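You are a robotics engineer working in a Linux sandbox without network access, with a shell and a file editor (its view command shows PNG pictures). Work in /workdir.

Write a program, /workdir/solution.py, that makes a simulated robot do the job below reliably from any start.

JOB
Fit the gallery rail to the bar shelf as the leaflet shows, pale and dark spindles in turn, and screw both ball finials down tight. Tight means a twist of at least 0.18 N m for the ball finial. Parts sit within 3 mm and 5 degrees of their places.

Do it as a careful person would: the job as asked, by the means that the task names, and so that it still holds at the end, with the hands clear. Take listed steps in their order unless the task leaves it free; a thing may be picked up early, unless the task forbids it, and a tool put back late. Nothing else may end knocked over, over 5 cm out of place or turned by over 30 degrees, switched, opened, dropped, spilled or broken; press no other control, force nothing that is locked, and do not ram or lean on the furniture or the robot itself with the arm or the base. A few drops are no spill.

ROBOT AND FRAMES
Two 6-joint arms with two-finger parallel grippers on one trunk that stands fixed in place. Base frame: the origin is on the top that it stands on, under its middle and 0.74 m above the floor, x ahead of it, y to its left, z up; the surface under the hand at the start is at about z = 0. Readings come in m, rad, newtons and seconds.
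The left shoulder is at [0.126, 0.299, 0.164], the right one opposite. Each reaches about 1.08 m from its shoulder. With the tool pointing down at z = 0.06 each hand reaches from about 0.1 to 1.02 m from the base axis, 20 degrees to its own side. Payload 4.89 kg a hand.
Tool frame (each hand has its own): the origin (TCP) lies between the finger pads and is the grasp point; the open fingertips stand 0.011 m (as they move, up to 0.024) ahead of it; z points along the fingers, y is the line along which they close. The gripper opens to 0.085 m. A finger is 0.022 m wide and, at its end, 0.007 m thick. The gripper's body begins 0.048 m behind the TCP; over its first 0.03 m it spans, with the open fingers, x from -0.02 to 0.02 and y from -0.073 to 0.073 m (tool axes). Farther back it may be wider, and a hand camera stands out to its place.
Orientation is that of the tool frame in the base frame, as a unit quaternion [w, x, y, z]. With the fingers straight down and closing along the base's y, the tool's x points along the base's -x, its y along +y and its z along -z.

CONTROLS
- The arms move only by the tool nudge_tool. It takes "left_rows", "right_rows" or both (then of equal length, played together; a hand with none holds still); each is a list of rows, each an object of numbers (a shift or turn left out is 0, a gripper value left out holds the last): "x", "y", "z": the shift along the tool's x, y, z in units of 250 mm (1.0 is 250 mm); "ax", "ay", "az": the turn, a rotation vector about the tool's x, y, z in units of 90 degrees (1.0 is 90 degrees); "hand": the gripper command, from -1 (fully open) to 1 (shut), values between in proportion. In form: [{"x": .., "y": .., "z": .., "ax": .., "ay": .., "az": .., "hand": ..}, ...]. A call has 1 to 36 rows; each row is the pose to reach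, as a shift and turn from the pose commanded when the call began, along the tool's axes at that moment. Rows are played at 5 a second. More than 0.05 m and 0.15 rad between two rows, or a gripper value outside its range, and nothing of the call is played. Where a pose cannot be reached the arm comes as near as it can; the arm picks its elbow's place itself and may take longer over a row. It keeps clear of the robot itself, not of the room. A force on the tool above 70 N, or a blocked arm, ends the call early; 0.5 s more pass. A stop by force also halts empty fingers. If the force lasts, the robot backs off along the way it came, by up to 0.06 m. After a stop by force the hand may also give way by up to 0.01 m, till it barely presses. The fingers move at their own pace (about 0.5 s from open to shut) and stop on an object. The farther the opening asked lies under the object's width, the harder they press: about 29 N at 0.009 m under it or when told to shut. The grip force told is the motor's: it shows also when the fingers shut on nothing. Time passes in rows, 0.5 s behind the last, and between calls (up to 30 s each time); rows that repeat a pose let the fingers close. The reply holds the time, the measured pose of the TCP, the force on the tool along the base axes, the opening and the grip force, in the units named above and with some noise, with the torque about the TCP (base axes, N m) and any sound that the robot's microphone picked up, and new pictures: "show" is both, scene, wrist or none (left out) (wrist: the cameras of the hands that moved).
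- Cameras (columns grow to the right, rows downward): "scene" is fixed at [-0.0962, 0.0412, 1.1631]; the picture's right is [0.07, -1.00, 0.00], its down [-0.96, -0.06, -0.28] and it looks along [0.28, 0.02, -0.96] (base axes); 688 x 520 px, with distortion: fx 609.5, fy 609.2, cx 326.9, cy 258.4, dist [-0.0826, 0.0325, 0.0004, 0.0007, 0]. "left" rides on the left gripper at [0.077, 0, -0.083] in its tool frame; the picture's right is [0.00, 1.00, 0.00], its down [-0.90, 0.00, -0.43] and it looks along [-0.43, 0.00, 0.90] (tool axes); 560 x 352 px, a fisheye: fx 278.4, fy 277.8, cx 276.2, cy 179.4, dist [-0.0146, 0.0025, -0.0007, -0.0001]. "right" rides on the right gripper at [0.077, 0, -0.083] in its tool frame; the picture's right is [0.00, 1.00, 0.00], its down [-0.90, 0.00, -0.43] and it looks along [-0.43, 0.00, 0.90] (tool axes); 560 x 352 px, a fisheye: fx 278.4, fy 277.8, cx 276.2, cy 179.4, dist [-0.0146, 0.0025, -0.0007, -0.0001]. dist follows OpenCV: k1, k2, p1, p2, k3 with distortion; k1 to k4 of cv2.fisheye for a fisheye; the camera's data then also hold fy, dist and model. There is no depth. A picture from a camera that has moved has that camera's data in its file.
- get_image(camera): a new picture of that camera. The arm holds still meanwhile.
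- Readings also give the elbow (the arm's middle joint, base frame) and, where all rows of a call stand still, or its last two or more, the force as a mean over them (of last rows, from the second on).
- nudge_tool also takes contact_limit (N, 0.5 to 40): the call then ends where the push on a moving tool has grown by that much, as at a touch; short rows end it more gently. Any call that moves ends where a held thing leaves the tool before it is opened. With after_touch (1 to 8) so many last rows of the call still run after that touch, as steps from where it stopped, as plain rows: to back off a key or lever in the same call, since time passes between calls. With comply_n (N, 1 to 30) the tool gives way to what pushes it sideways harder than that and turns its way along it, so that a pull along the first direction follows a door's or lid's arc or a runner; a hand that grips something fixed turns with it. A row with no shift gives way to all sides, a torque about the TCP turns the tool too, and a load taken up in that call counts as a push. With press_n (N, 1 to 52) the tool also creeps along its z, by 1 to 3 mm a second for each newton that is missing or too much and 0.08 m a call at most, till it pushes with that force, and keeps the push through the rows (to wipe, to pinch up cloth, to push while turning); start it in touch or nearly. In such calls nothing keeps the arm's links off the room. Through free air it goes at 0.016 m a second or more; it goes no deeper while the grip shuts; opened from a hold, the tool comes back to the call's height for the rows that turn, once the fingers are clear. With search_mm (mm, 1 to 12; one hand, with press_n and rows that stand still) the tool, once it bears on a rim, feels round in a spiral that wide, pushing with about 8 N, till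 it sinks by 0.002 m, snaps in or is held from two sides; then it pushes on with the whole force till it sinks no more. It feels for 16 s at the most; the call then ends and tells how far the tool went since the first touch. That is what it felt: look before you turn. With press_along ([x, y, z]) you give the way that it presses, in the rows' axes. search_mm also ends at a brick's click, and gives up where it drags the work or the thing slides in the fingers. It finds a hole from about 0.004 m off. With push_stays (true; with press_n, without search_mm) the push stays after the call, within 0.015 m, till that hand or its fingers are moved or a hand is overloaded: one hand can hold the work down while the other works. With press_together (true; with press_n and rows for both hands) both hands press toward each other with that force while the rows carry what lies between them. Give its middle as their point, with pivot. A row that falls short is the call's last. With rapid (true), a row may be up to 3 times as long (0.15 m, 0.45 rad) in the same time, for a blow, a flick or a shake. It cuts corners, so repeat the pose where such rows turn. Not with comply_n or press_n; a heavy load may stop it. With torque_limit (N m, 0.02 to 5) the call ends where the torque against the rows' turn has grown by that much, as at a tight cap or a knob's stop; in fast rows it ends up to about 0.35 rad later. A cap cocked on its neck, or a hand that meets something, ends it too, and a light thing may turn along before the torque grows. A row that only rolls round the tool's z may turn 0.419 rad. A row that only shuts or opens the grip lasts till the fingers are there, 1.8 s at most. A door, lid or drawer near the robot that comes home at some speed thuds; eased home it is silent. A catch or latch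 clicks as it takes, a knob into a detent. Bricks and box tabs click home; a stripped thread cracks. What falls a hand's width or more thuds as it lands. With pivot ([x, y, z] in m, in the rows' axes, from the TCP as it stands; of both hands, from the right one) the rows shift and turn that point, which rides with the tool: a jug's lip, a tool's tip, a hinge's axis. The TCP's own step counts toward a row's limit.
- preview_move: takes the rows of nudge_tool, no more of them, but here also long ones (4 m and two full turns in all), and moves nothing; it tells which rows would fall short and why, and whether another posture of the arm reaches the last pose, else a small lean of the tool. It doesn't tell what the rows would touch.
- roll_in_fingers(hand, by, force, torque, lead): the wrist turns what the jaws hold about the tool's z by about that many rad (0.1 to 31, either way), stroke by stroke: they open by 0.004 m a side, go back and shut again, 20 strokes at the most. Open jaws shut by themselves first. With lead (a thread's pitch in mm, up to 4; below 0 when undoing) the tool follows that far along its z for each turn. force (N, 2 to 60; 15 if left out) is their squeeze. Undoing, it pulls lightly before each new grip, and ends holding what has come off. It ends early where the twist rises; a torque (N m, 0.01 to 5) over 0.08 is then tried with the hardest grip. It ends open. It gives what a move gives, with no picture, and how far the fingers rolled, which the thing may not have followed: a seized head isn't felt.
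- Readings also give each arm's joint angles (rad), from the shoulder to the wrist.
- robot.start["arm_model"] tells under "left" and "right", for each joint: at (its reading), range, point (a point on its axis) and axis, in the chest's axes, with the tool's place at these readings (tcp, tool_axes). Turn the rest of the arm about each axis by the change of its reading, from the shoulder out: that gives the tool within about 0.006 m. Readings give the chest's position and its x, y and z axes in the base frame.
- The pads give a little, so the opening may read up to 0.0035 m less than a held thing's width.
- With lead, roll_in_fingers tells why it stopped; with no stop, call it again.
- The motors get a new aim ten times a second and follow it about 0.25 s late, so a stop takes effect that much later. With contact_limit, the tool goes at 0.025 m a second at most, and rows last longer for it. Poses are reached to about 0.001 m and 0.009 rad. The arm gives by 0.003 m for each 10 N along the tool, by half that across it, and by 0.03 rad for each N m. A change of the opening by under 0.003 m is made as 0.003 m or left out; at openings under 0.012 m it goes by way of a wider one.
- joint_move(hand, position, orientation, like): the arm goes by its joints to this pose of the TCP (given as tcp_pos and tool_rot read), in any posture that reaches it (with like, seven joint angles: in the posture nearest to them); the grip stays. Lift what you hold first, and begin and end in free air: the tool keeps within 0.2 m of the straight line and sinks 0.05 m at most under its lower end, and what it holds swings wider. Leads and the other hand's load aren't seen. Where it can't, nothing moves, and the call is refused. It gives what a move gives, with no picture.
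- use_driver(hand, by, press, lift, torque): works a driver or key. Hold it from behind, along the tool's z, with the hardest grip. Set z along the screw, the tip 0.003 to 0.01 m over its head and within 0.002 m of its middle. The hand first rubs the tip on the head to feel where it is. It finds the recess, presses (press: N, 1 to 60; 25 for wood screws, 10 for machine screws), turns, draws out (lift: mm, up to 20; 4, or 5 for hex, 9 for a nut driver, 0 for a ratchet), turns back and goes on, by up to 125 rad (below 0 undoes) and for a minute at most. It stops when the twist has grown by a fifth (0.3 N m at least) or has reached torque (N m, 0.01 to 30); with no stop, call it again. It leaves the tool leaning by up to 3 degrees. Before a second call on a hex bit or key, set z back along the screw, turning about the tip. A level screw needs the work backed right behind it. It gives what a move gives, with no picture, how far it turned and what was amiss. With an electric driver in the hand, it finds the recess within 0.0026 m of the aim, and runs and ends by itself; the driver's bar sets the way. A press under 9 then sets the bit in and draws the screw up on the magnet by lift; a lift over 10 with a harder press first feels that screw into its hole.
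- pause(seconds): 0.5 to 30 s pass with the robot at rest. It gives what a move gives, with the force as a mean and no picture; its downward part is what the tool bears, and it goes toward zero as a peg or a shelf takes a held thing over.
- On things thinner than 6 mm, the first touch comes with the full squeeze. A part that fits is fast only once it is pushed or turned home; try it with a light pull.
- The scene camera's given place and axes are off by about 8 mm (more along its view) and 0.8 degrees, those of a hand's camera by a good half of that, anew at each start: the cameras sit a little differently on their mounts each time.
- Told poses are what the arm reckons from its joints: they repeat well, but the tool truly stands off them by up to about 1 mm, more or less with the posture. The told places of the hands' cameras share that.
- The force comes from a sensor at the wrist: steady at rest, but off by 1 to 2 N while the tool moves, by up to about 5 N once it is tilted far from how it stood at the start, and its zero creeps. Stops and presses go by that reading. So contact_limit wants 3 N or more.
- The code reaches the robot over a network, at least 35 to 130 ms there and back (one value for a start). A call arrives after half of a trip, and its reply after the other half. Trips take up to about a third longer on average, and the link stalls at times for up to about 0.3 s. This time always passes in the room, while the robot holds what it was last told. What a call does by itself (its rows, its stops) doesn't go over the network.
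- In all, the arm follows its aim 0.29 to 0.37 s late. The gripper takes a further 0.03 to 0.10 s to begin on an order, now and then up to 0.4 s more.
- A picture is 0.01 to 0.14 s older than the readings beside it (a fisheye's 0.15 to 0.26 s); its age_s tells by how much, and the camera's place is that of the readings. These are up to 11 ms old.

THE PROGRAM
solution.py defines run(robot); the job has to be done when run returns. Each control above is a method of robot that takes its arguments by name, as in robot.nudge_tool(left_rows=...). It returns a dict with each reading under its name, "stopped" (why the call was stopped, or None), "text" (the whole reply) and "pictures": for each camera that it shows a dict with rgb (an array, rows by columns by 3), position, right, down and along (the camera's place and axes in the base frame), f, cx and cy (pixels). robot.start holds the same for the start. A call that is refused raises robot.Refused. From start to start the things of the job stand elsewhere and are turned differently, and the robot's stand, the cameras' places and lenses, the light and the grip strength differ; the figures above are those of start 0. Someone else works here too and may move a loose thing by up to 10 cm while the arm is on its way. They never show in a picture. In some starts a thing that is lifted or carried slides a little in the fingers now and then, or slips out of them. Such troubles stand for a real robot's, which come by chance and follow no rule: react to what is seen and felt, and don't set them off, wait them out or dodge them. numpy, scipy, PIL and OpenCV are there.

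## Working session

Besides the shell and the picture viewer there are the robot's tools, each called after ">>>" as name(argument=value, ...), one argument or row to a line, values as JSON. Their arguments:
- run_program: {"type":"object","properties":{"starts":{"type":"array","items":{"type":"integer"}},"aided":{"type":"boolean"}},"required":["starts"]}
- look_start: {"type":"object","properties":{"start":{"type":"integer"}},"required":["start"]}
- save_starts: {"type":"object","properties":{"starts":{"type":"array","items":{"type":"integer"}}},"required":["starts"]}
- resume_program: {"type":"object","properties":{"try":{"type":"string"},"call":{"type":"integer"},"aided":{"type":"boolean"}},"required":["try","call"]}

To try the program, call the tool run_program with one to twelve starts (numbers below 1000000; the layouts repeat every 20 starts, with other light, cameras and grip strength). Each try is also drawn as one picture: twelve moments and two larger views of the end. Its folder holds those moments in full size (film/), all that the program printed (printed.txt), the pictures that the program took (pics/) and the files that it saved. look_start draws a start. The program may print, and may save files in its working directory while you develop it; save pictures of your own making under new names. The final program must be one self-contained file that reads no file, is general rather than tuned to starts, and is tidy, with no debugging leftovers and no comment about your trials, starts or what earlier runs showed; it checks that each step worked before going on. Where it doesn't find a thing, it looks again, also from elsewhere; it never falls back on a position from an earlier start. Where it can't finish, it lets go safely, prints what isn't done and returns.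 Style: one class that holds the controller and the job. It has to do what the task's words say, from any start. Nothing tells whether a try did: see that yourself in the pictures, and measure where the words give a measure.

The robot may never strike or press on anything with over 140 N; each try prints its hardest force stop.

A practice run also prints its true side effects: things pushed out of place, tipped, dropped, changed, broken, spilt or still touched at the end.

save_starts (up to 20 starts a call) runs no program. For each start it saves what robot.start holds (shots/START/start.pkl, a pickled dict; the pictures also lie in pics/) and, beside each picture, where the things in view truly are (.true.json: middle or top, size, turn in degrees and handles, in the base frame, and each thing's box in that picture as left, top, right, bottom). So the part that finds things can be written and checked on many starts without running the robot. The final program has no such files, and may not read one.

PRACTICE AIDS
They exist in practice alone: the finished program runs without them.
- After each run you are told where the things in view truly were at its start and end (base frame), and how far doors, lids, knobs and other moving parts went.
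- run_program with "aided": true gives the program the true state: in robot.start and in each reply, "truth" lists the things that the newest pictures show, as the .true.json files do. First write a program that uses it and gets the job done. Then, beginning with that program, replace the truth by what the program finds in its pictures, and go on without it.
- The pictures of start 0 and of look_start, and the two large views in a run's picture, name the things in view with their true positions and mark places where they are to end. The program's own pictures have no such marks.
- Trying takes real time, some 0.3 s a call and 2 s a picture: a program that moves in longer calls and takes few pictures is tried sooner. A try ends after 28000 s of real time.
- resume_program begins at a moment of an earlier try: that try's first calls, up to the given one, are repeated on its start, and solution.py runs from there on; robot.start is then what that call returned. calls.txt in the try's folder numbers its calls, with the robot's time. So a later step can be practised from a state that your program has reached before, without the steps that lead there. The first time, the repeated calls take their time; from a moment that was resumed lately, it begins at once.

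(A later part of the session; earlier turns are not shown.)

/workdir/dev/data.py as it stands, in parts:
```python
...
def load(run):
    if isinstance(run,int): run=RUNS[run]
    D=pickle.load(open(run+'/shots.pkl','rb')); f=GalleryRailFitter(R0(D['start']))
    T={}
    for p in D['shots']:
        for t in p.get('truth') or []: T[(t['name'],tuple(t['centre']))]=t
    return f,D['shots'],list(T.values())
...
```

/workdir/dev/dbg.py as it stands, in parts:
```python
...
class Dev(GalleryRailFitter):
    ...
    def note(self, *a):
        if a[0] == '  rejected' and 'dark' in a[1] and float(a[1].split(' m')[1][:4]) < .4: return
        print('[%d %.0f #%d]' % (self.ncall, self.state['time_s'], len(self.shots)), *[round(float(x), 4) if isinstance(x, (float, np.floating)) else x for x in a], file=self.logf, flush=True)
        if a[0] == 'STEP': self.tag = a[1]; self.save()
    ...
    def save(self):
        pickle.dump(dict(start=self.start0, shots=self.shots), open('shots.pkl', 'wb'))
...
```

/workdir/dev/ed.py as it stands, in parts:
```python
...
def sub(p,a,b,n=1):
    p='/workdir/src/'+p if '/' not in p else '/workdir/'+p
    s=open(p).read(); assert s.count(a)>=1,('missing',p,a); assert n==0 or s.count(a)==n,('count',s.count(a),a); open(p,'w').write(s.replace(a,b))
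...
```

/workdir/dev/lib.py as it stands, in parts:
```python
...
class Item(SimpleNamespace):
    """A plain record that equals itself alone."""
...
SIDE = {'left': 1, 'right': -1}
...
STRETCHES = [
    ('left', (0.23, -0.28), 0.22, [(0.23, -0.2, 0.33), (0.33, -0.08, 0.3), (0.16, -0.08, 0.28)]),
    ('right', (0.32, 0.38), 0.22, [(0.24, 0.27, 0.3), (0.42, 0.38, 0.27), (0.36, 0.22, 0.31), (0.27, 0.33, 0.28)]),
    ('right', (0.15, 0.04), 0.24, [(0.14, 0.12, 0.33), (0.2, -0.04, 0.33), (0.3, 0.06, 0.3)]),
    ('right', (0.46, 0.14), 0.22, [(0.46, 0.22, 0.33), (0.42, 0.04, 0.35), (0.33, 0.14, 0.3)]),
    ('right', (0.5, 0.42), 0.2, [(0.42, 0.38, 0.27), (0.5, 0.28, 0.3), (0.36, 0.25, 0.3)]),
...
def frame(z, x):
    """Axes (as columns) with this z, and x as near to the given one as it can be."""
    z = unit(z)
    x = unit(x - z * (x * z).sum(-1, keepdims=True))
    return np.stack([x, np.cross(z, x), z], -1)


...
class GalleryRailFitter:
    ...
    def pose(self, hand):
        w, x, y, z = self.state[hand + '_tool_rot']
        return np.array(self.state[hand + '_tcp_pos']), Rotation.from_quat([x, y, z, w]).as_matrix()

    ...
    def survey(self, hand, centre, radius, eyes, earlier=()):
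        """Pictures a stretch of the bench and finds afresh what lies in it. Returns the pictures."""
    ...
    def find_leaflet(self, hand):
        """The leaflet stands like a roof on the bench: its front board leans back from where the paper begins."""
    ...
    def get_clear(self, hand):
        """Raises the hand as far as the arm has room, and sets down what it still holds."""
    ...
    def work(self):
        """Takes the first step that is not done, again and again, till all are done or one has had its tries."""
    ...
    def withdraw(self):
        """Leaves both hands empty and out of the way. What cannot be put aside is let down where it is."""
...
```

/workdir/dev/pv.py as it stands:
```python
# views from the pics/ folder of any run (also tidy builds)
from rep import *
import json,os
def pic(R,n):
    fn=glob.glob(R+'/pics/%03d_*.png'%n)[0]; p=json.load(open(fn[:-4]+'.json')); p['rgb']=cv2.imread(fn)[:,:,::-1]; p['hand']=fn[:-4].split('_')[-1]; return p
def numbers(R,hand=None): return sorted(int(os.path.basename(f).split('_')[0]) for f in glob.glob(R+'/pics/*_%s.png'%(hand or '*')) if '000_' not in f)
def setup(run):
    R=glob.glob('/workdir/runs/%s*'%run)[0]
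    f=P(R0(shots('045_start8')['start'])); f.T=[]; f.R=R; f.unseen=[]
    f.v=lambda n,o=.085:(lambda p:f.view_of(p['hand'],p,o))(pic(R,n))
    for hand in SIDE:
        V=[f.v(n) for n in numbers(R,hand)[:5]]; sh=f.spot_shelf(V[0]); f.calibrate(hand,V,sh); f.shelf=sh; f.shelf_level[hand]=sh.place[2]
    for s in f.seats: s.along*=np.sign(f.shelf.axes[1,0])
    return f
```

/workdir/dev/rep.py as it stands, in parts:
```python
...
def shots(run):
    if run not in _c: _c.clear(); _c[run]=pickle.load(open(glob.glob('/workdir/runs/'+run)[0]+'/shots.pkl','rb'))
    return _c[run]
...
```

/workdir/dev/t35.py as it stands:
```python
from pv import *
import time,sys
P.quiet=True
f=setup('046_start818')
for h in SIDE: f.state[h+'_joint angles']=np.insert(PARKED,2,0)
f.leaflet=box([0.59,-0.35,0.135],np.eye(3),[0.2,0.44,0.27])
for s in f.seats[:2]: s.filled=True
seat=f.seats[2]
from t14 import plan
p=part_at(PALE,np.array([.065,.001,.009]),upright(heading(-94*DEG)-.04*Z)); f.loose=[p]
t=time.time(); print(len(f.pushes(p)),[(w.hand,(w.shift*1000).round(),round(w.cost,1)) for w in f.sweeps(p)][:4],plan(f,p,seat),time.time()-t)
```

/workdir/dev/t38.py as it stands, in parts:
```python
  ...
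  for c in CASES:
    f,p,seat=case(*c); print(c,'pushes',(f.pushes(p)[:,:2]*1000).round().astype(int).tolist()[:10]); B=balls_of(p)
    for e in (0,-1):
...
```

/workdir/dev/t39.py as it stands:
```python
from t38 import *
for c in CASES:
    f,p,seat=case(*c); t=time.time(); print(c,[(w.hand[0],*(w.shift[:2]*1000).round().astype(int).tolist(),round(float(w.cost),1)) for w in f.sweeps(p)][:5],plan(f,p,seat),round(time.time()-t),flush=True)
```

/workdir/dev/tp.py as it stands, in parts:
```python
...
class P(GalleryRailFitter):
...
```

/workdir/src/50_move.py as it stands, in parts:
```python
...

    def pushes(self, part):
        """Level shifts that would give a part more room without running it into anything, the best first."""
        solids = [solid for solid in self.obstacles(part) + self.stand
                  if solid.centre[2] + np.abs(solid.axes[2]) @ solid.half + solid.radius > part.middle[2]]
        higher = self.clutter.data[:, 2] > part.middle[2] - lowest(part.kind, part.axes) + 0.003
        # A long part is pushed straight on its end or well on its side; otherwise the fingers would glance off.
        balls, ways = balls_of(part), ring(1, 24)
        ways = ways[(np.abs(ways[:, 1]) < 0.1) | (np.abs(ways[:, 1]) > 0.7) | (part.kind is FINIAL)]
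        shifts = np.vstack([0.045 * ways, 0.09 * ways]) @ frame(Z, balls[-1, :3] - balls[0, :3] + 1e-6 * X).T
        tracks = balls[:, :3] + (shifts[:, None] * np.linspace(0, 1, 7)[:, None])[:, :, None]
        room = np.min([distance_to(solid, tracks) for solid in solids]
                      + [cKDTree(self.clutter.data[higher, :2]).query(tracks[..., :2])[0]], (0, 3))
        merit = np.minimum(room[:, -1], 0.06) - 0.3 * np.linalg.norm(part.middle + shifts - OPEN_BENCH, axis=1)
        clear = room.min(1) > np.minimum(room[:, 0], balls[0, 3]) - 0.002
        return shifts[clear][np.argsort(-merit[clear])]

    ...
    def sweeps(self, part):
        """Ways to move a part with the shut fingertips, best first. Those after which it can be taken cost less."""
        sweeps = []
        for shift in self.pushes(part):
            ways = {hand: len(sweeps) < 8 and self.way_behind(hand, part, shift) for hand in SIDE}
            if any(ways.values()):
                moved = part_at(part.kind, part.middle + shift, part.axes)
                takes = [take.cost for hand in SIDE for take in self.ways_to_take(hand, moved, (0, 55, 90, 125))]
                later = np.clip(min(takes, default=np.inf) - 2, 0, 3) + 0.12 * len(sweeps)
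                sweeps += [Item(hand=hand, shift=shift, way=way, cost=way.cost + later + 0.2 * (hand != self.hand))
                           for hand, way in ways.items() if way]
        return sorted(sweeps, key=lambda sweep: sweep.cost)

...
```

```bash
cd /workdir/dev && python - <<'E'
from ed import sub,between
sub('50_move.py','''    def pushes(self, part):
        """Level shifts that would give a part more room without running it into anything, the best first."""
''','''    def pushes(self, part, *lengths):
        """Level shifts that would give a part more room without running it into anything, the best first."""
''')
sub('50_move.py','''        shifts = np.vstack([0.045 * ways, 0.09 * ways]) @ frame(Z, balls[-1, :3] - balls[0, :3] + 1e-6 * X).T
''','''        shifts = np.vstack([length * ways for length in lengths]) @ frame(Z, balls[-1, :3] - balls[0, :3] + 1e-6 * X).T
''')
sub('50_move.py','for shift in self.pushes(part):','for shift in (*self.pushes(part, 0.045, 0.09), *self.pushes(part, 0.025)):')
E
bash mk.sh job.py; sed -i 's/f.pushes(p)/f.pushes(p,.045,.09)/' t35.py t38.py; sed -i 's/for c in CASES:/for c in CASES[1::3]:/' t39.py; python t39.py; cat t26.py | head -30; cat t27.py | head -30
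```

```text
(2, 2, (84, -25), 94) [('r', 2, -25, 4.8), ('r', -2, 25, 7.1)] push r [  2. -25.]; push l [-2. 25.]; push r [  2. -25.]; push l [-2. 25.]; push r [  2. -25.]; push l [-2. 25.]; push r [  2. -25.]; ENDLESS 62
(10, 11, (73, -7), -86) [] STUCK 9
from rep import *
import lib_old,time,sys
CASES=[('044_start513',121,FINIAL,(.278,-.346)),('044_start513',129,FINIAL,(.278,-.346)),('044_start601',107,FINIAL,(.266,-.367)),('038_start601',107,FINIAL,(.266,-.367)),('044_start617',103,FINIAL,(.274,-.368)),('039_start17',112,FINIAL,(.274,-.368)),('038_start503',119,FINIAL,(.278,-.32)),('038_start505',79,POST,(.245,-.322)),('038_start612',111,FINIAL,(.214,-.341))]
for r,c in (('044_start506',(.228,-.425)),('044_start8',(.232,-.38)),('044_start15',(.254,-.385))):
    for n,l in marks(r,'found end post'):
        v=[float(x) for x in re.findall(r'-?\d+\.\d*',l.split(']',1)[1])]
        if n>40 and np.hypot(v[0]/1000-c[0],v[1]/1000-c[1])<.01: CASES.append((r,n,POST,c)); break
ims=[]
for run,n,kind,c in CASES:
  for ver in map(int,sys.argv[1]):
    f,V=scene(run,[n-3,n-2,n-1]); c3=np.append(c,.013); f.quiet=True
    f.leaflet=box([0.56,-0.3,0.135],np.eye(3),[0.2,0.44,0.27])
    old=min(f.loose,key=lambda p:np.linalg.norm(p.middle-c3)); f.loose.remove(old)
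    p=max(fit_part([old],V,f.known()),f.fit_turned(kind,old.middle,V),key=lambda p:p.match); f.loose.append(p)
    for r in (.15,.07): (f.map_clutter if ver else lambda *a: lib_old.GalleryRailFitter.map_clutter(f,*a))(V,p.middle,r)
    seat=[s for s in f.seats if s.kind is kind and not s.filled][0]
    m=f.next_move(SIDE,p,seat); w=m.take
    tip=w.place+w.axes[:,2]*finger_reach(kind.width)
    print(run,ver,m.hand,'lean %.0f open %.0f tipz %.1f roll %.0f cost %.1f/%.1f'%(np.arctan2(w.hold.axes[0,2],-w.hold.axes[2,2])/DEG,w.opening*1000,tip[2]*1000,np.arcsin(w.axes[2,1])/DEG,w.cost,m.cost),'' if is_good(m) else [(s.hand[0],np.round(s.shift[:2]*1000).tolist(),round(float(s.cost),1)) for s in f.sweeps(p)[:2]],flush=True)
    g=level_grid((-.06,.06),(-.06,.06),.008,.0005)+c3*[1,1,0]
    v=max(V,key=lambda v:unit(v.eye-c3)[2]); im=np.ascontiguousarray(patches(v,g)[0])
    for q in f.clutter.data:
        if q[2]<.021: cv2.circle(im,tuple(((q-g[0,0])[[1,0]]/.0005).astype(int)),1 if q[2]<.015 else 2,(0,0,255) if q[2]<.015 else (255,0,0),-1)
    for b in hand_balls(w.opening)[0]:
        q=w.place+w.axes@b[:3]
        if q[2]<.03 and b[3]<.004: cv2.circle(im,tuple(((q-g[0,0])[[1,0]]/.0005).astype(int)),7,(255,255,255) if q[2]<.014 else (0,255,0),1)
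    ims.append(im)
sheet(ims,4)
# replay of the first pick of every post/finial/rail in logged runs: old vs new plan
from rep import *
import lib_old,sys
seen=set()
for run in sys.argv[1:]:
    run=run.split('/')[-1]; L=marks(run,r'\] (  found|move|sweep) '); out=[]; done=[]
    for (n0,a),(n,b) in zip(L,L[1:]):
        if 'found' in b or 'found' not in a or n0!=n: continue
        v=np.array([float(x) for x in re.findall(r'-?\d+\.\d*',a.split(']',1)[1])][:3])/1000
        if 'spindle' in a and ' t0 ' in a or (v[0]>.38 and v[1]>-.1 and 'rail' not in a) or any(np.linalg.norm(v-d)<.01 for d in done): continue
        done.append(v)
        f,V=scene(run,[n-3,n-2,n-1]); f.quiet=True; f.hand=V[0].hand
        f.leaflet=box([0.56,-0.3,0.135],np.eye(3),[0.2,0.44,0.27])
        old=min(f.loose,key=lambda p:np.linalg.norm(p.middle-v)+(p.kind.name not in a)); f.loose.remove(old); kind=old.kind
        p=fit_part([old],V,f.known())
        if kind is not RAIL: p=max(p,f.fit_turned(kind,v,V),key=lambda p:p.match)
        f.loose.append(p); f.map_clutter(V,p.middle,.15)
        seat=[s for s in f.seats if s.kind is kind and not s.filled][0]
        m=f.next_move(SIDE,p,seat); was=b.split('cost ')[1].split('/')[0] if 'move' in b else 'sw'
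        s='' if is_good(m) else f.sweeps(p)[:1]
        out.append('%s %s>%s%s'%(kind.name.split()[1][0],was,m and '%.1f'%m.take.cost,'' if is_good(m) else ' SW%s'%[(np.round(w.shift[:2]*1000).tolist(),round(float(w.cost),1)) for w in s]))
    print(run,' | '.join(out),flush=True)
```

```bash
cd /workdir/dev && python - <<'E'
from ed import sub,between
sub('50_move.py','def pushes(self, part, *lengths):','def pushes(self, part):')
sub('50_move.py','np.vstack([length * ways for length in lengths])','np.vstack([0.045 * ways, 0.09 * ways])')
sub('50_move.py','for shift in (*self.pushes(part, 0.045, 0.09), *self.pushes(part, 0.025)):','for shift in self.pushes(part):')
E
sed -i 's/f.pushes(p,.045,.09)/f.pushes(p)/' t35.py t38.py; bash mk.sh job.py; python - <<'E'
from pv import *
P.quiet=True
f=setup('046_start818')
pickle.dump(dict(start={k:v for k,v in shots('045_start8')['start'].items() if k!='truth'},mount=f.mount,wood=f.wood,shelf=(f.shelf.place,f.shelf.axes),level=f.shelf_level),open('/workdir/dev/s818.pkl','wb'))
print(f.shoulder); 
for n in (18,8,718):
    try: s=pickle.load(open('/workdir/shots/%d/start.pkl'%n,'rb')); print(n,P(R0(s)).shoulder)
    except Exception as e: print(n,e)
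E
cat > e15.py <<'E'
def run(robot):
    S = pickle.load(open('/workdir/dev/s818.pkl', 'rb'))
    class R0: start = pickle.load(open('/workdir/shots/818/start.pkl', 'rb'))
    d = Dev(R0); d.robot = robot; d.state.update(robot.start); d.aim = {h: d.pose(h) for h in SIDE}; d.opening['right'] = .025
    d.mount, d.wood, d.shelf_level, d.shelf = S['mount'], S['wood'], S['level'], Item(place=S['shelf'][0], axes=S['shelf'][1])
    for s in d.seats: s.along *= np.sign(d.shelf.axes[1, 0])
    for s in d.seats[:2]: s.filled = s.done = True
    d.hand = 'right'
    try:
        d.get_clear('right'); d.survey(*STRETCHES[1]); d.find_leaflet('left'); d.survey(*STRETCHES[0]); d.unseen, d.stretch = [], 2
        d.work(); d.withdraw()
    except Exception: d.note(traceback.format_exc()); print('EXC')
    d.save()
E
bash mk.sh e15.py
```

```text
{'left': array([0.0599, 0.4199, 0.1639]), 'right': array([ 0.0599, -0.4201,  0.1639])}
18 {'left': array([0.0598, 0.42  , 0.164 ]), 'right': array([ 0.0598, -0.42  ,  0.164 ])}
8 {'left': array([0.0599, 0.4199, 0.1639]), 'right': array([ 0.0599, -0.4201,  0.1639])}
718 [Errno 2] No such file or directory: '/workdir/shots/718/start.pkl'
```

>>> save_starts(
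  starts=[818],
)

```text
shots/818: start.pkl, pics/000_scene.true.json, pics/000_right.true.json, pics/000_left.true.json
```

>>> resume_program(
  try="046_start818",
  call=180,
  aided=true,
)

```text
start 818: the program ran to its end; ended at 2589 s after 631 calls; force stops 0; side effects: none; picture: runs/053_start818/film.png
truly, at the start (base frame, m): bar shelf middle [0.228, 0.041, 0.06], turned -91.0 degrees; pale spindle middle [0.253, 0.447, 0.053], turned -91.0 degrees; dark spindle middle [0.313, 0.445, 0.053], turned -91.0 degrees; pale spindle middle [0.252, 0.397, 0.053], turned -91.0 degrees; dark spindle middle [0.312, 0.395, 0.053], turned -91.0 degrees; pale spindle middle [0.251, 0.347, 0.053], turned -91.0 degrees; dark spindle middle [0.311, 0.345, 0.053], turned -91.0 degrees; pale spindle middle [0.25, 0.297, 0.053], turned -91.0 degrees; end post middle [0.368, -0.167, 0.011], turned -15.0 degrees; end post middle [0.251, -0.215, 0.039], turned -28.0 degrees; hand rail middle [0.425, 0.408, 0.017], turned 103.0 degrees; ball finial middle [0.237, -0.289, 0.022], turned 131.0 degrees; ball finial middle [0.32, -0.35, 0.013], turned -96.0 degrees; rail rest middle [0.395, 0.375, 0.007], turned -91.0 degrees; gallery rail leaflet middle [0.557, -0.349, 0.133], turned -89.0 degrees; spindle block middle [0.281, 0.371, 0.011], turned -91.0 degrees
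truly, at the end (base frame, m): bar shelf middle [0.226, 0.042, 0.06], turned -92.0 degrees; pale spindle middle [0.176, 0.169, 0.066], turned -1.0 degrees; dark spindle middle [0.174, 0.127, 0.066], turned -78.0 degrees; pale spindle middle [0.17, 0.001, 0.066], turned -31.0 degrees; dark spindle middle [0.171, 0.043, 0.066], turned -77.0 degrees; pale spindle middle [0.173, 0.085, 0.066], turned 34.0 degrees; dark spindle middle [0.168, -0.04, 0.066], turned 122.0 degrees; pale spindle middle [0.167, -0.083, 0.066], turned 28.0 degrees; end post middle [0.177, 0.212, 0.064], turned 107.0 degrees; end post middle [0.166, -0.125, 0.064], turned -1.0 degrees; hand rail middle [0.171, 0.043, 0.101], turned 88.0 degrees; ball finial middle [0.177, 0.211, 0.125], turned -139.0 degrees; ball finial middle [0.166, -0.124, 0.125], turned 14.0 degrees
Setback with the pale spindle: the pale spindle was not where it had been.
Setback with the pale spindle: the pale spindle was not where it had been.
Setback with the pale spindle: the pale spindle was not where it had been.
Setback with the pale spindle: the right arm was stopped on its way: stopped in row 29 (right hand): the held thing left the tool; the commanded pose is now the measured one.
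Setback with the end post: the part slipped from the fingers.
Setback with the ball finial: the left arm was stopped on its way: stopped in row 27 (left hand): the held thing left the tool; the commanded pose is now the measured one.
A ball finial is down and tight at 0.27 N m.
A ball finial is down and tight at 0.27 N m.
```

```bash
cd /workdir; awk '/STEP pale/{f=1} /STEP dark/{f=0} f' runs/053_start818/log.txt | grep -v "lined up\|shelf\|  sank\|hop\|seat pale\|still\|rim" | cut -c1-150 | head -60
```

```text
[22 572 #8] STEP pale spindle -0.042 1
[28 586 #11]   found pale spindle [197.2 160.5  43.8] t93 m0.92 err[0.2 0.5 0.8] tilt 92
[28 586 #11] move left lean -55 open 32 cost 1.4/2.4 to seat [173.7  84.2  65.7] t0
[32 596 #12]   gripped 0.0148 [-0.8  0.1  0.5] [ 0.8 -0.2  0.1]
[47 630 #14] STEP pale spindle -0.126 1
[54 644 #17]   found pale spindle [65.2  1.2  9.7] t93 m0.93 err[0.2 0.2 0.7] tilt 92
[61 667 #20]   found pale spindle [64.7  1.2  9.9] t91 m0.94 err[-0.3  0.2  0.9] tilt 92
[64 699 #20] sweep left [32.7 30.9  0. ] 2.1 [  2.1  74.3 -66.9]
[69 711 #20] STEP pale spindle -0.126 2
[77 741 #23]   rejected pale spindle [61.4 17.7  9.8] t20 m0.57 err[-3.6  5.7  1.8] tilt 92
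[81 751 #25]   found pale spindle [66.5 12.6 11.8] t87 m0.80 err[1.5 0.6 3.8] tilt 92
[81 751 #25] SETBACK the pale spindle was not where it had been
[81 751 #25] STEP pale spindle -0.126 3
[91 788 #28]   found pale spindle [65.7 12.2  8.6] t92 m0.93 err[0.7 0.2 0.6] tilt 92
[92 807 #28] sweep left [ 7.  44.4  0. ] 2.3 [-17.3  72.3 -66.9]
[97 820 #28] STEP pale spindle -0.126 4
[105 851 #31]   rejected pale spindle [66.1 22.9 13.8] t15 m0.46 err[ 9.1 -5.1  5.8] tilt 92
[109 860 #33]   found pale spindle [77.6 15.7 46.8] t0 m0.56 err[ 20.6 -12.3  38.8] tilt 92
[109 860 #33] SETBACK the pale spindle was not where it had been
[109 860 #33] STEP pale spindle -0.126 5
[117 884 #36]   found pale spindle [55.1 30.   8.4] t89 m0.80 err[-1.9  2.   0.4] tilt 92
[119 909 #36] sweep right [-74.1  51.1   0. ] 2.5 [-15.6 -72.7 -66.9]
[124 923 #36] STEP pale spindle -0.126 6
[132 944 #39]   rejected pale spindle [-67.8  91.3 -28.5] t39 m-0.00 err[-123.8   63.3  -36.5] tilt 92
[136 953 #41]   found pale spindle [57.3 28.3  8.1] t92 m0.89 err[1.3 0.3 0.1] tilt 92
[136 953 #41] SETBACK the pale spindle was not where it had been
[136 953 #41] STEP pale spindle -0.126 7
[143 970 #44]   found pale spindle [56.  28.3  7.7] t92 m0.91 err[ 0.   0.3 -0.3] tilt 92
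[146 1001 #44] sweep right [ 37.5 -24.8   0. ] 1.7 [-41.  -62.  -66.9]
[151 1012 #44] STEP pale spindle -0.126 8
[158 1043 #47]   found pale spindle [70.8 10.8  8.8] t92 m0.84 err[ 1.8 -0.2  0.8] tilt 92
[159 1060 #47] sweep left [21.7 39.4  0. ] 1.9 [-20.8  71.4 -66.9]
[164 1072 #47] STEP pale spindle -0.126 9
[171 1100 #50]   found pale spindle [101.4  42.    9.5] t91 m0.95 err[ 0.4 -0.   0.5] tilt 92
[171 1100 #50] move right lean -110 open 32 cost 1.6/4.7 to bench [440.  100.    8.7] t90
[176 1120 #51]   gripped 0.0173 [1.6 0.3 1.2] [ 0.2 -0.8  1.1]
[181 1137 #51]   set down [ 0.6 -0.6  1. ] [-1.1  1.2  0.9]
[183 1140 #51] STEP pale spindle -0.126 10
[189 1151 #54]   found pale spindle [440.2 100.8   9.4] t93 m0.91 err[-0.8 -0.2  1.4] tilt 92
[189 1151 #54] move right lean -55 open 32 cost 0.9/1.8 to seat [177.5 168.5  66. ] t0
[193 1162 #55]   gripped 0.0148 [ 2.1 -0.2  1.2] [ 0.1 -0.1 -0.2]
[195 1170 #55] STOPPED nudge_tool stopped in row 29 (right hand): the held thing left the tool; the commanded pose is now the measured one
[195 1170 #55] SETBACK the right arm was stopped on its way: stopped in row 29 (right hand): the held thing left the tool; the commanded pose is now t
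[195 1170 #55] STEP pale spindle -0.126 11
[207 1200 #59]   closer 0.02
[213 1208 #62]   found pale spindle [204.3 184.7  43.5] t93 m0.93 err[-0.7  1.7  0.5] tilt 92
[219 1224 #65]   found pale spindle [204.8 183.9  43.1] t92 m0.92 err[-0.2  0.9  0.1] tilt 92
[219 1224 #65] move right lean 90 open 32 cost 1.0/3.9 to bench [440.  100.    8.7] t90
[223 1234 #66]   gripped 0.0173 [0.3 0.3 0.6] [ 0.5 -0.   0.3]
[227 1244 #66]   set down [ 0.3 -0.2  0.9] [0.3 0.5 1.8]
[229 1247 #66] STEP pale spindle -0.126 12
[235 1261 #69]   found pale spindle [436.7  99.6   9.3] t92 m0.91 err[-0.3  0.6  0.3] tilt 92
[235 1261 #69] move right lean -55 open 32 cost 0.8/1.8 to seat [177.2 168.5  65.7] t0
[239 1271 #70]   gripped 0.0148 [ 2.  -0.3  1.4] [-0.1  0.1  0.2]
```

```bash
cd /workdir && cp -r src dev/src_054 && python dev/final.py /workdir/solution.py && wc -l solution.py && ls
```

```text
unused: ['run', '__init__']
long: []
1973 lines
1972 solution.py
dev
pics
runs
shots
solution.py
src
start0
v
```

```bash
cd /workdir && python -m py_compile solution.py && python -m pyflakes solution.py 2>&1 | head; md5sum solution.py; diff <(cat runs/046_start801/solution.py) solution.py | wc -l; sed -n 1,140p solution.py
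```

```text
python3.13: No module named pyflakes
09fa77313b8ef7503a9d86557bd0a4da  solution.py
130
"""Fits the gallery rail to the bar shelf: spindles, end posts, hand rail, ball finials.

Everything is found with the two hand cameras, which are first calibrated on the shelf's row of holes.
Lengths are in metres, angles in radians, places in the base frame.
"""
from contextlib import suppress
from functools import cache
from itertools import combinations, product
from types import SimpleNamespace

import cv2
import numpy as np
from scipy.ndimage import minimum_filter1d
from scipy.optimize import least_squares
from scipy.spatial import cKDTree
from scipy.spatial.transform import Rotation


class Item(SimpleNamespace):
    """A plain record that equals itself alone."""
    __eq__, __ne__, __hash__ = object.__eq__, object.__ne__, object.__hash__


class Setback(Exception):
    """A step that did not work out as things stood."""


# A fit to pictures that show too little ends in a ValueError.
TROUBLES = (Setback, ValueError)

X, Y, Z = np.eye(3)
DEG = np.pi / 180

# The robot.
SIDE = {'left': 1, 'right': -1}
OTHER = {'left': 'right', 'right': 'left'}
UPPER_ARM, FOREARM, WRIST_SHIFT, WRIST_LINK, TOOL_LENGTH = 0.425, 0.392, 0.134, 0.1, 0.242
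LINK_BULGES = (0.0, 0.026, 0.008, 0.03, 0.0, 0.004, 0.0)
JOINT_LOW = np.array([-0.9, -1.3, 0.3, -1.0, 0.4, -2.95])
JOINT_HIGH = np.array([2.2, 1.7, 2.8, 4.6, 2.74, 2.95])
JOINT_COST = np.array([2.0, 2.0, 1.5, 1.0, 1.0, 0.8])
PARKED = np.array([1.05, -0.1, 0.4, 0.3, 1.571, 0.0])
FULL_OPENING, AMPLE_ROOM = 0.085, 0.018
POOR_WAY = 2.6

# The kit.
SHELF_TOP, HOLE_INSET = 0.034, 0.025
PITCH, HOLE_RADIUS, RAIL_HOLE_RADIUS = 0.042, 0.0037, 0.00425
STUD_AT, STUD_TOP, STUD_RADIUS = 0.168, 0.119, 0.003
TENON, RAIL_TOP = 0.01, 0.074
TIGHT, JUST_TIGHT = 0.27, 0.22
LEAFLET_LEAN = 21 * DEG

# Turned parts have their axis along z: cylinders as (from, to, radius) up from the foot, balls as (height, radius).
# Boxes have their length along x. A part is pinched at the first of its `grips`, given from its middle, where it is
# `width` across, with the fingertips `depth` beyond that point; it comes to its seat from `rise` above. The other
# grips serve to fetch a lying part out of a tight place.
SPINDLE = dict(length=0.083, width=0.0145, grips=(0.024, -0.0095, -0.0285), depth=0.021, rise=0.04, balls=[],
               cylinders=np.array([(0, 83, 3.7), (10, 16, 8.5), (10, 70, 5.6), (21, 47, 7), (25, 39, 8.7),
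                                   (61, 70, 7)]) / 1000)
PALE = Item(name='pale spindle', material='pale', **SPINDLE)
DARK = Item(name='dark spindle', material='dark', **SPINDLE)
POST = Item(name='end post', material='wood', length=0.06, width=0.022, grips=(0.019, 0.0), depth=0.018,
            rise=0.11, balls=[], cylinders=np.array([(0, 14, 11), (0, 60, 10), (46, 60, 11)]) / 1000)
FINIAL = Item(name='ball finial', material='brass', length=0.034, width=0.027, grips=(0.0035,), depth=0.011, rise=0.035,
              balls=[(0.0205, 0.0135)], cylinders=np.array([(0, 14, 10)]) / 1000)
RAIL = Item(name='hand rail', material='wood', length=0.38, width=0.024, grips=(0.0,), depth=0.007, rise=0.055,
            half=np.array([0.19, 0.012, 0.007]))
RAIL_ON_EDGE = Item(name='hand rail', material='wood', length=0.38, width=0.014, grips=(0.007,), depth=0.005,
                    rise=0.055, half=np.array([0.19, 0.007, 0.012]))
SHELF = Item(name='bar shelf', material='wood', length=0.39, half=np.array([0.195, 0.08, 0.017]))

# The leaflet's steps: each part, its place along the row of holes, and the height of its middle over the shelf.
STEPS = ([(PALE, k * PITCH, 0.0315) for k in (-3, -1, 1, 3)] + [(DARK, k * PITCH, 0.0315) for k in (-2, 0, 2)]
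         + [(POST, k * STUD_AT, 0.03) for k in (-1, 1)] + [(RAIL, 0, 0.067)]
         + [(FINIAL, k * STUD_AT, 0.091) for k in (-1, 1)])

# The clear middle of the bench, and the corners of the space in which parts are carried.
OPEN_BENCH = np.array([0.4, 0.1, 0.0])
CARRY_WITHIN = np.array([(0.14, -0.33, 0.0), (0.52, 0.42, 0.21)])

# The bench in stretches: the hand that pictures each, its middle, half its width, and the camera's places.
STRETCHES = [
    ('left', (0.23, -0.28), 0.22, [(0.23, -0.2, 0.33), (0.33, -0.08, 0.3), (0.16, -0.08, 0.28)]),
    ('right', (0.32, 0.38), 0.22, [(0.24, 0.27, 0.3), (0.42, 0.38, 0.27), (0.36, 0.22, 0.31), (0.27, 0.33, 0.28)]),
    ('right', (0.15, 0.04), 0.24, [(0.14, 0.12, 0.33), (0.2, -0.04, 0.33), (0.3, 0.06, 0.3)]),
    ('right', (0.46, 0.14), 0.22, [(0.46, 0.22, 0.33), (0.42, 0.04, 0.35), (0.33, 0.14, 0.3)]),
    ('right', (0.5, 0.42), 0.2, [(0.42, 0.38, 0.27), (0.5, 0.28, 0.3), (0.36, 0.25, 0.3)]),
]

# Colours as log(red / green), log(green / blue) and log(green), less those of the shelf's wood:
# material, mean, spread, and how closely the first two go together.
COLOURS = [
    ('table', (-0.035, -0.19, -0.5), (0.025, 0.035, 0.45), 0.5),
    ('table', (-0.012, -0.17, -1.15), (0.028, 0.045, 0.35), 0.85),
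    ('wood', (0.03, 0.0, -0.25), (0.035, 0.06, 0.5), 0.8),
    ('pale', (-0.15, -0.2, -0.45), (0.025, 0.035, 0.4), 0.7),
    ('dark', (0.03, -0.18, -1.45), (0.065, 0.06, 0.28), 0.8),
    ('dark', (0.045, -0.195, -1.0), (0.045, 0.06, 0.3), 0.9),
    ('dark', (-0.11, -0.3, -0.85), (0.035, 0.035, 0.35), 0.7),
    ('grey', (-0.275, -0.37, -0.1), (0.025, 0.03, 0.45), 0.4),
    ('black', (-0.27, -0.39, -1.4), (0.05, 0.06, 0.4), 0.4),
    ('black', (-0.14, -0.3, -1.75), (0.05, 0.055, 0.25), 0.7),
    ('mat', (-0.475, -0.26, -0.5), (0.04, 0.04, 0.5), 0.0),
    ('cloth', (-0.085, 0.47, -0.1), (0.018, 0.13, 0.35), 0.4),
    ('brass', (0.02, 0.45, -0.5), (0.045, 0.13, 0.4), 0.5),
    ('brass', (-0.14, 0.2, 0.3), (0.06, 0.11, 0.25), 0.85),
]

# ---------------------------------------------------------------- geometry

def unit(v):
    v = np.asarray(v, float)
    return v / np.maximum(np.linalg.norm(v, axis=-1, keepdims=True), 1e-12)


def turn(rotvec):
    return Rotation.from_rotvec(rotvec).as_matrix()


def turn_of(matrix):
    return Rotation.from_matrix(matrix).as_rotvec()


def heading(angle):
    return np.array([np.cos(angle), np.sin(angle), 0.0])


def frame(z, x):
    """Axes (as columns) with this z, and x as near to the given one as it can be."""
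    z = unit(z)
    x = unit(x - z * (x * z).sum(-1, keepdims=True))
    return np.stack([x, np.cross(z, x), z], -1)


def box(centre, axes, size):
    return Item(centre=np.asarray(centre, float), axes=axes, half=np.asarray(size) / 2, radius=0.0)


def rod(a, b, radius):
```

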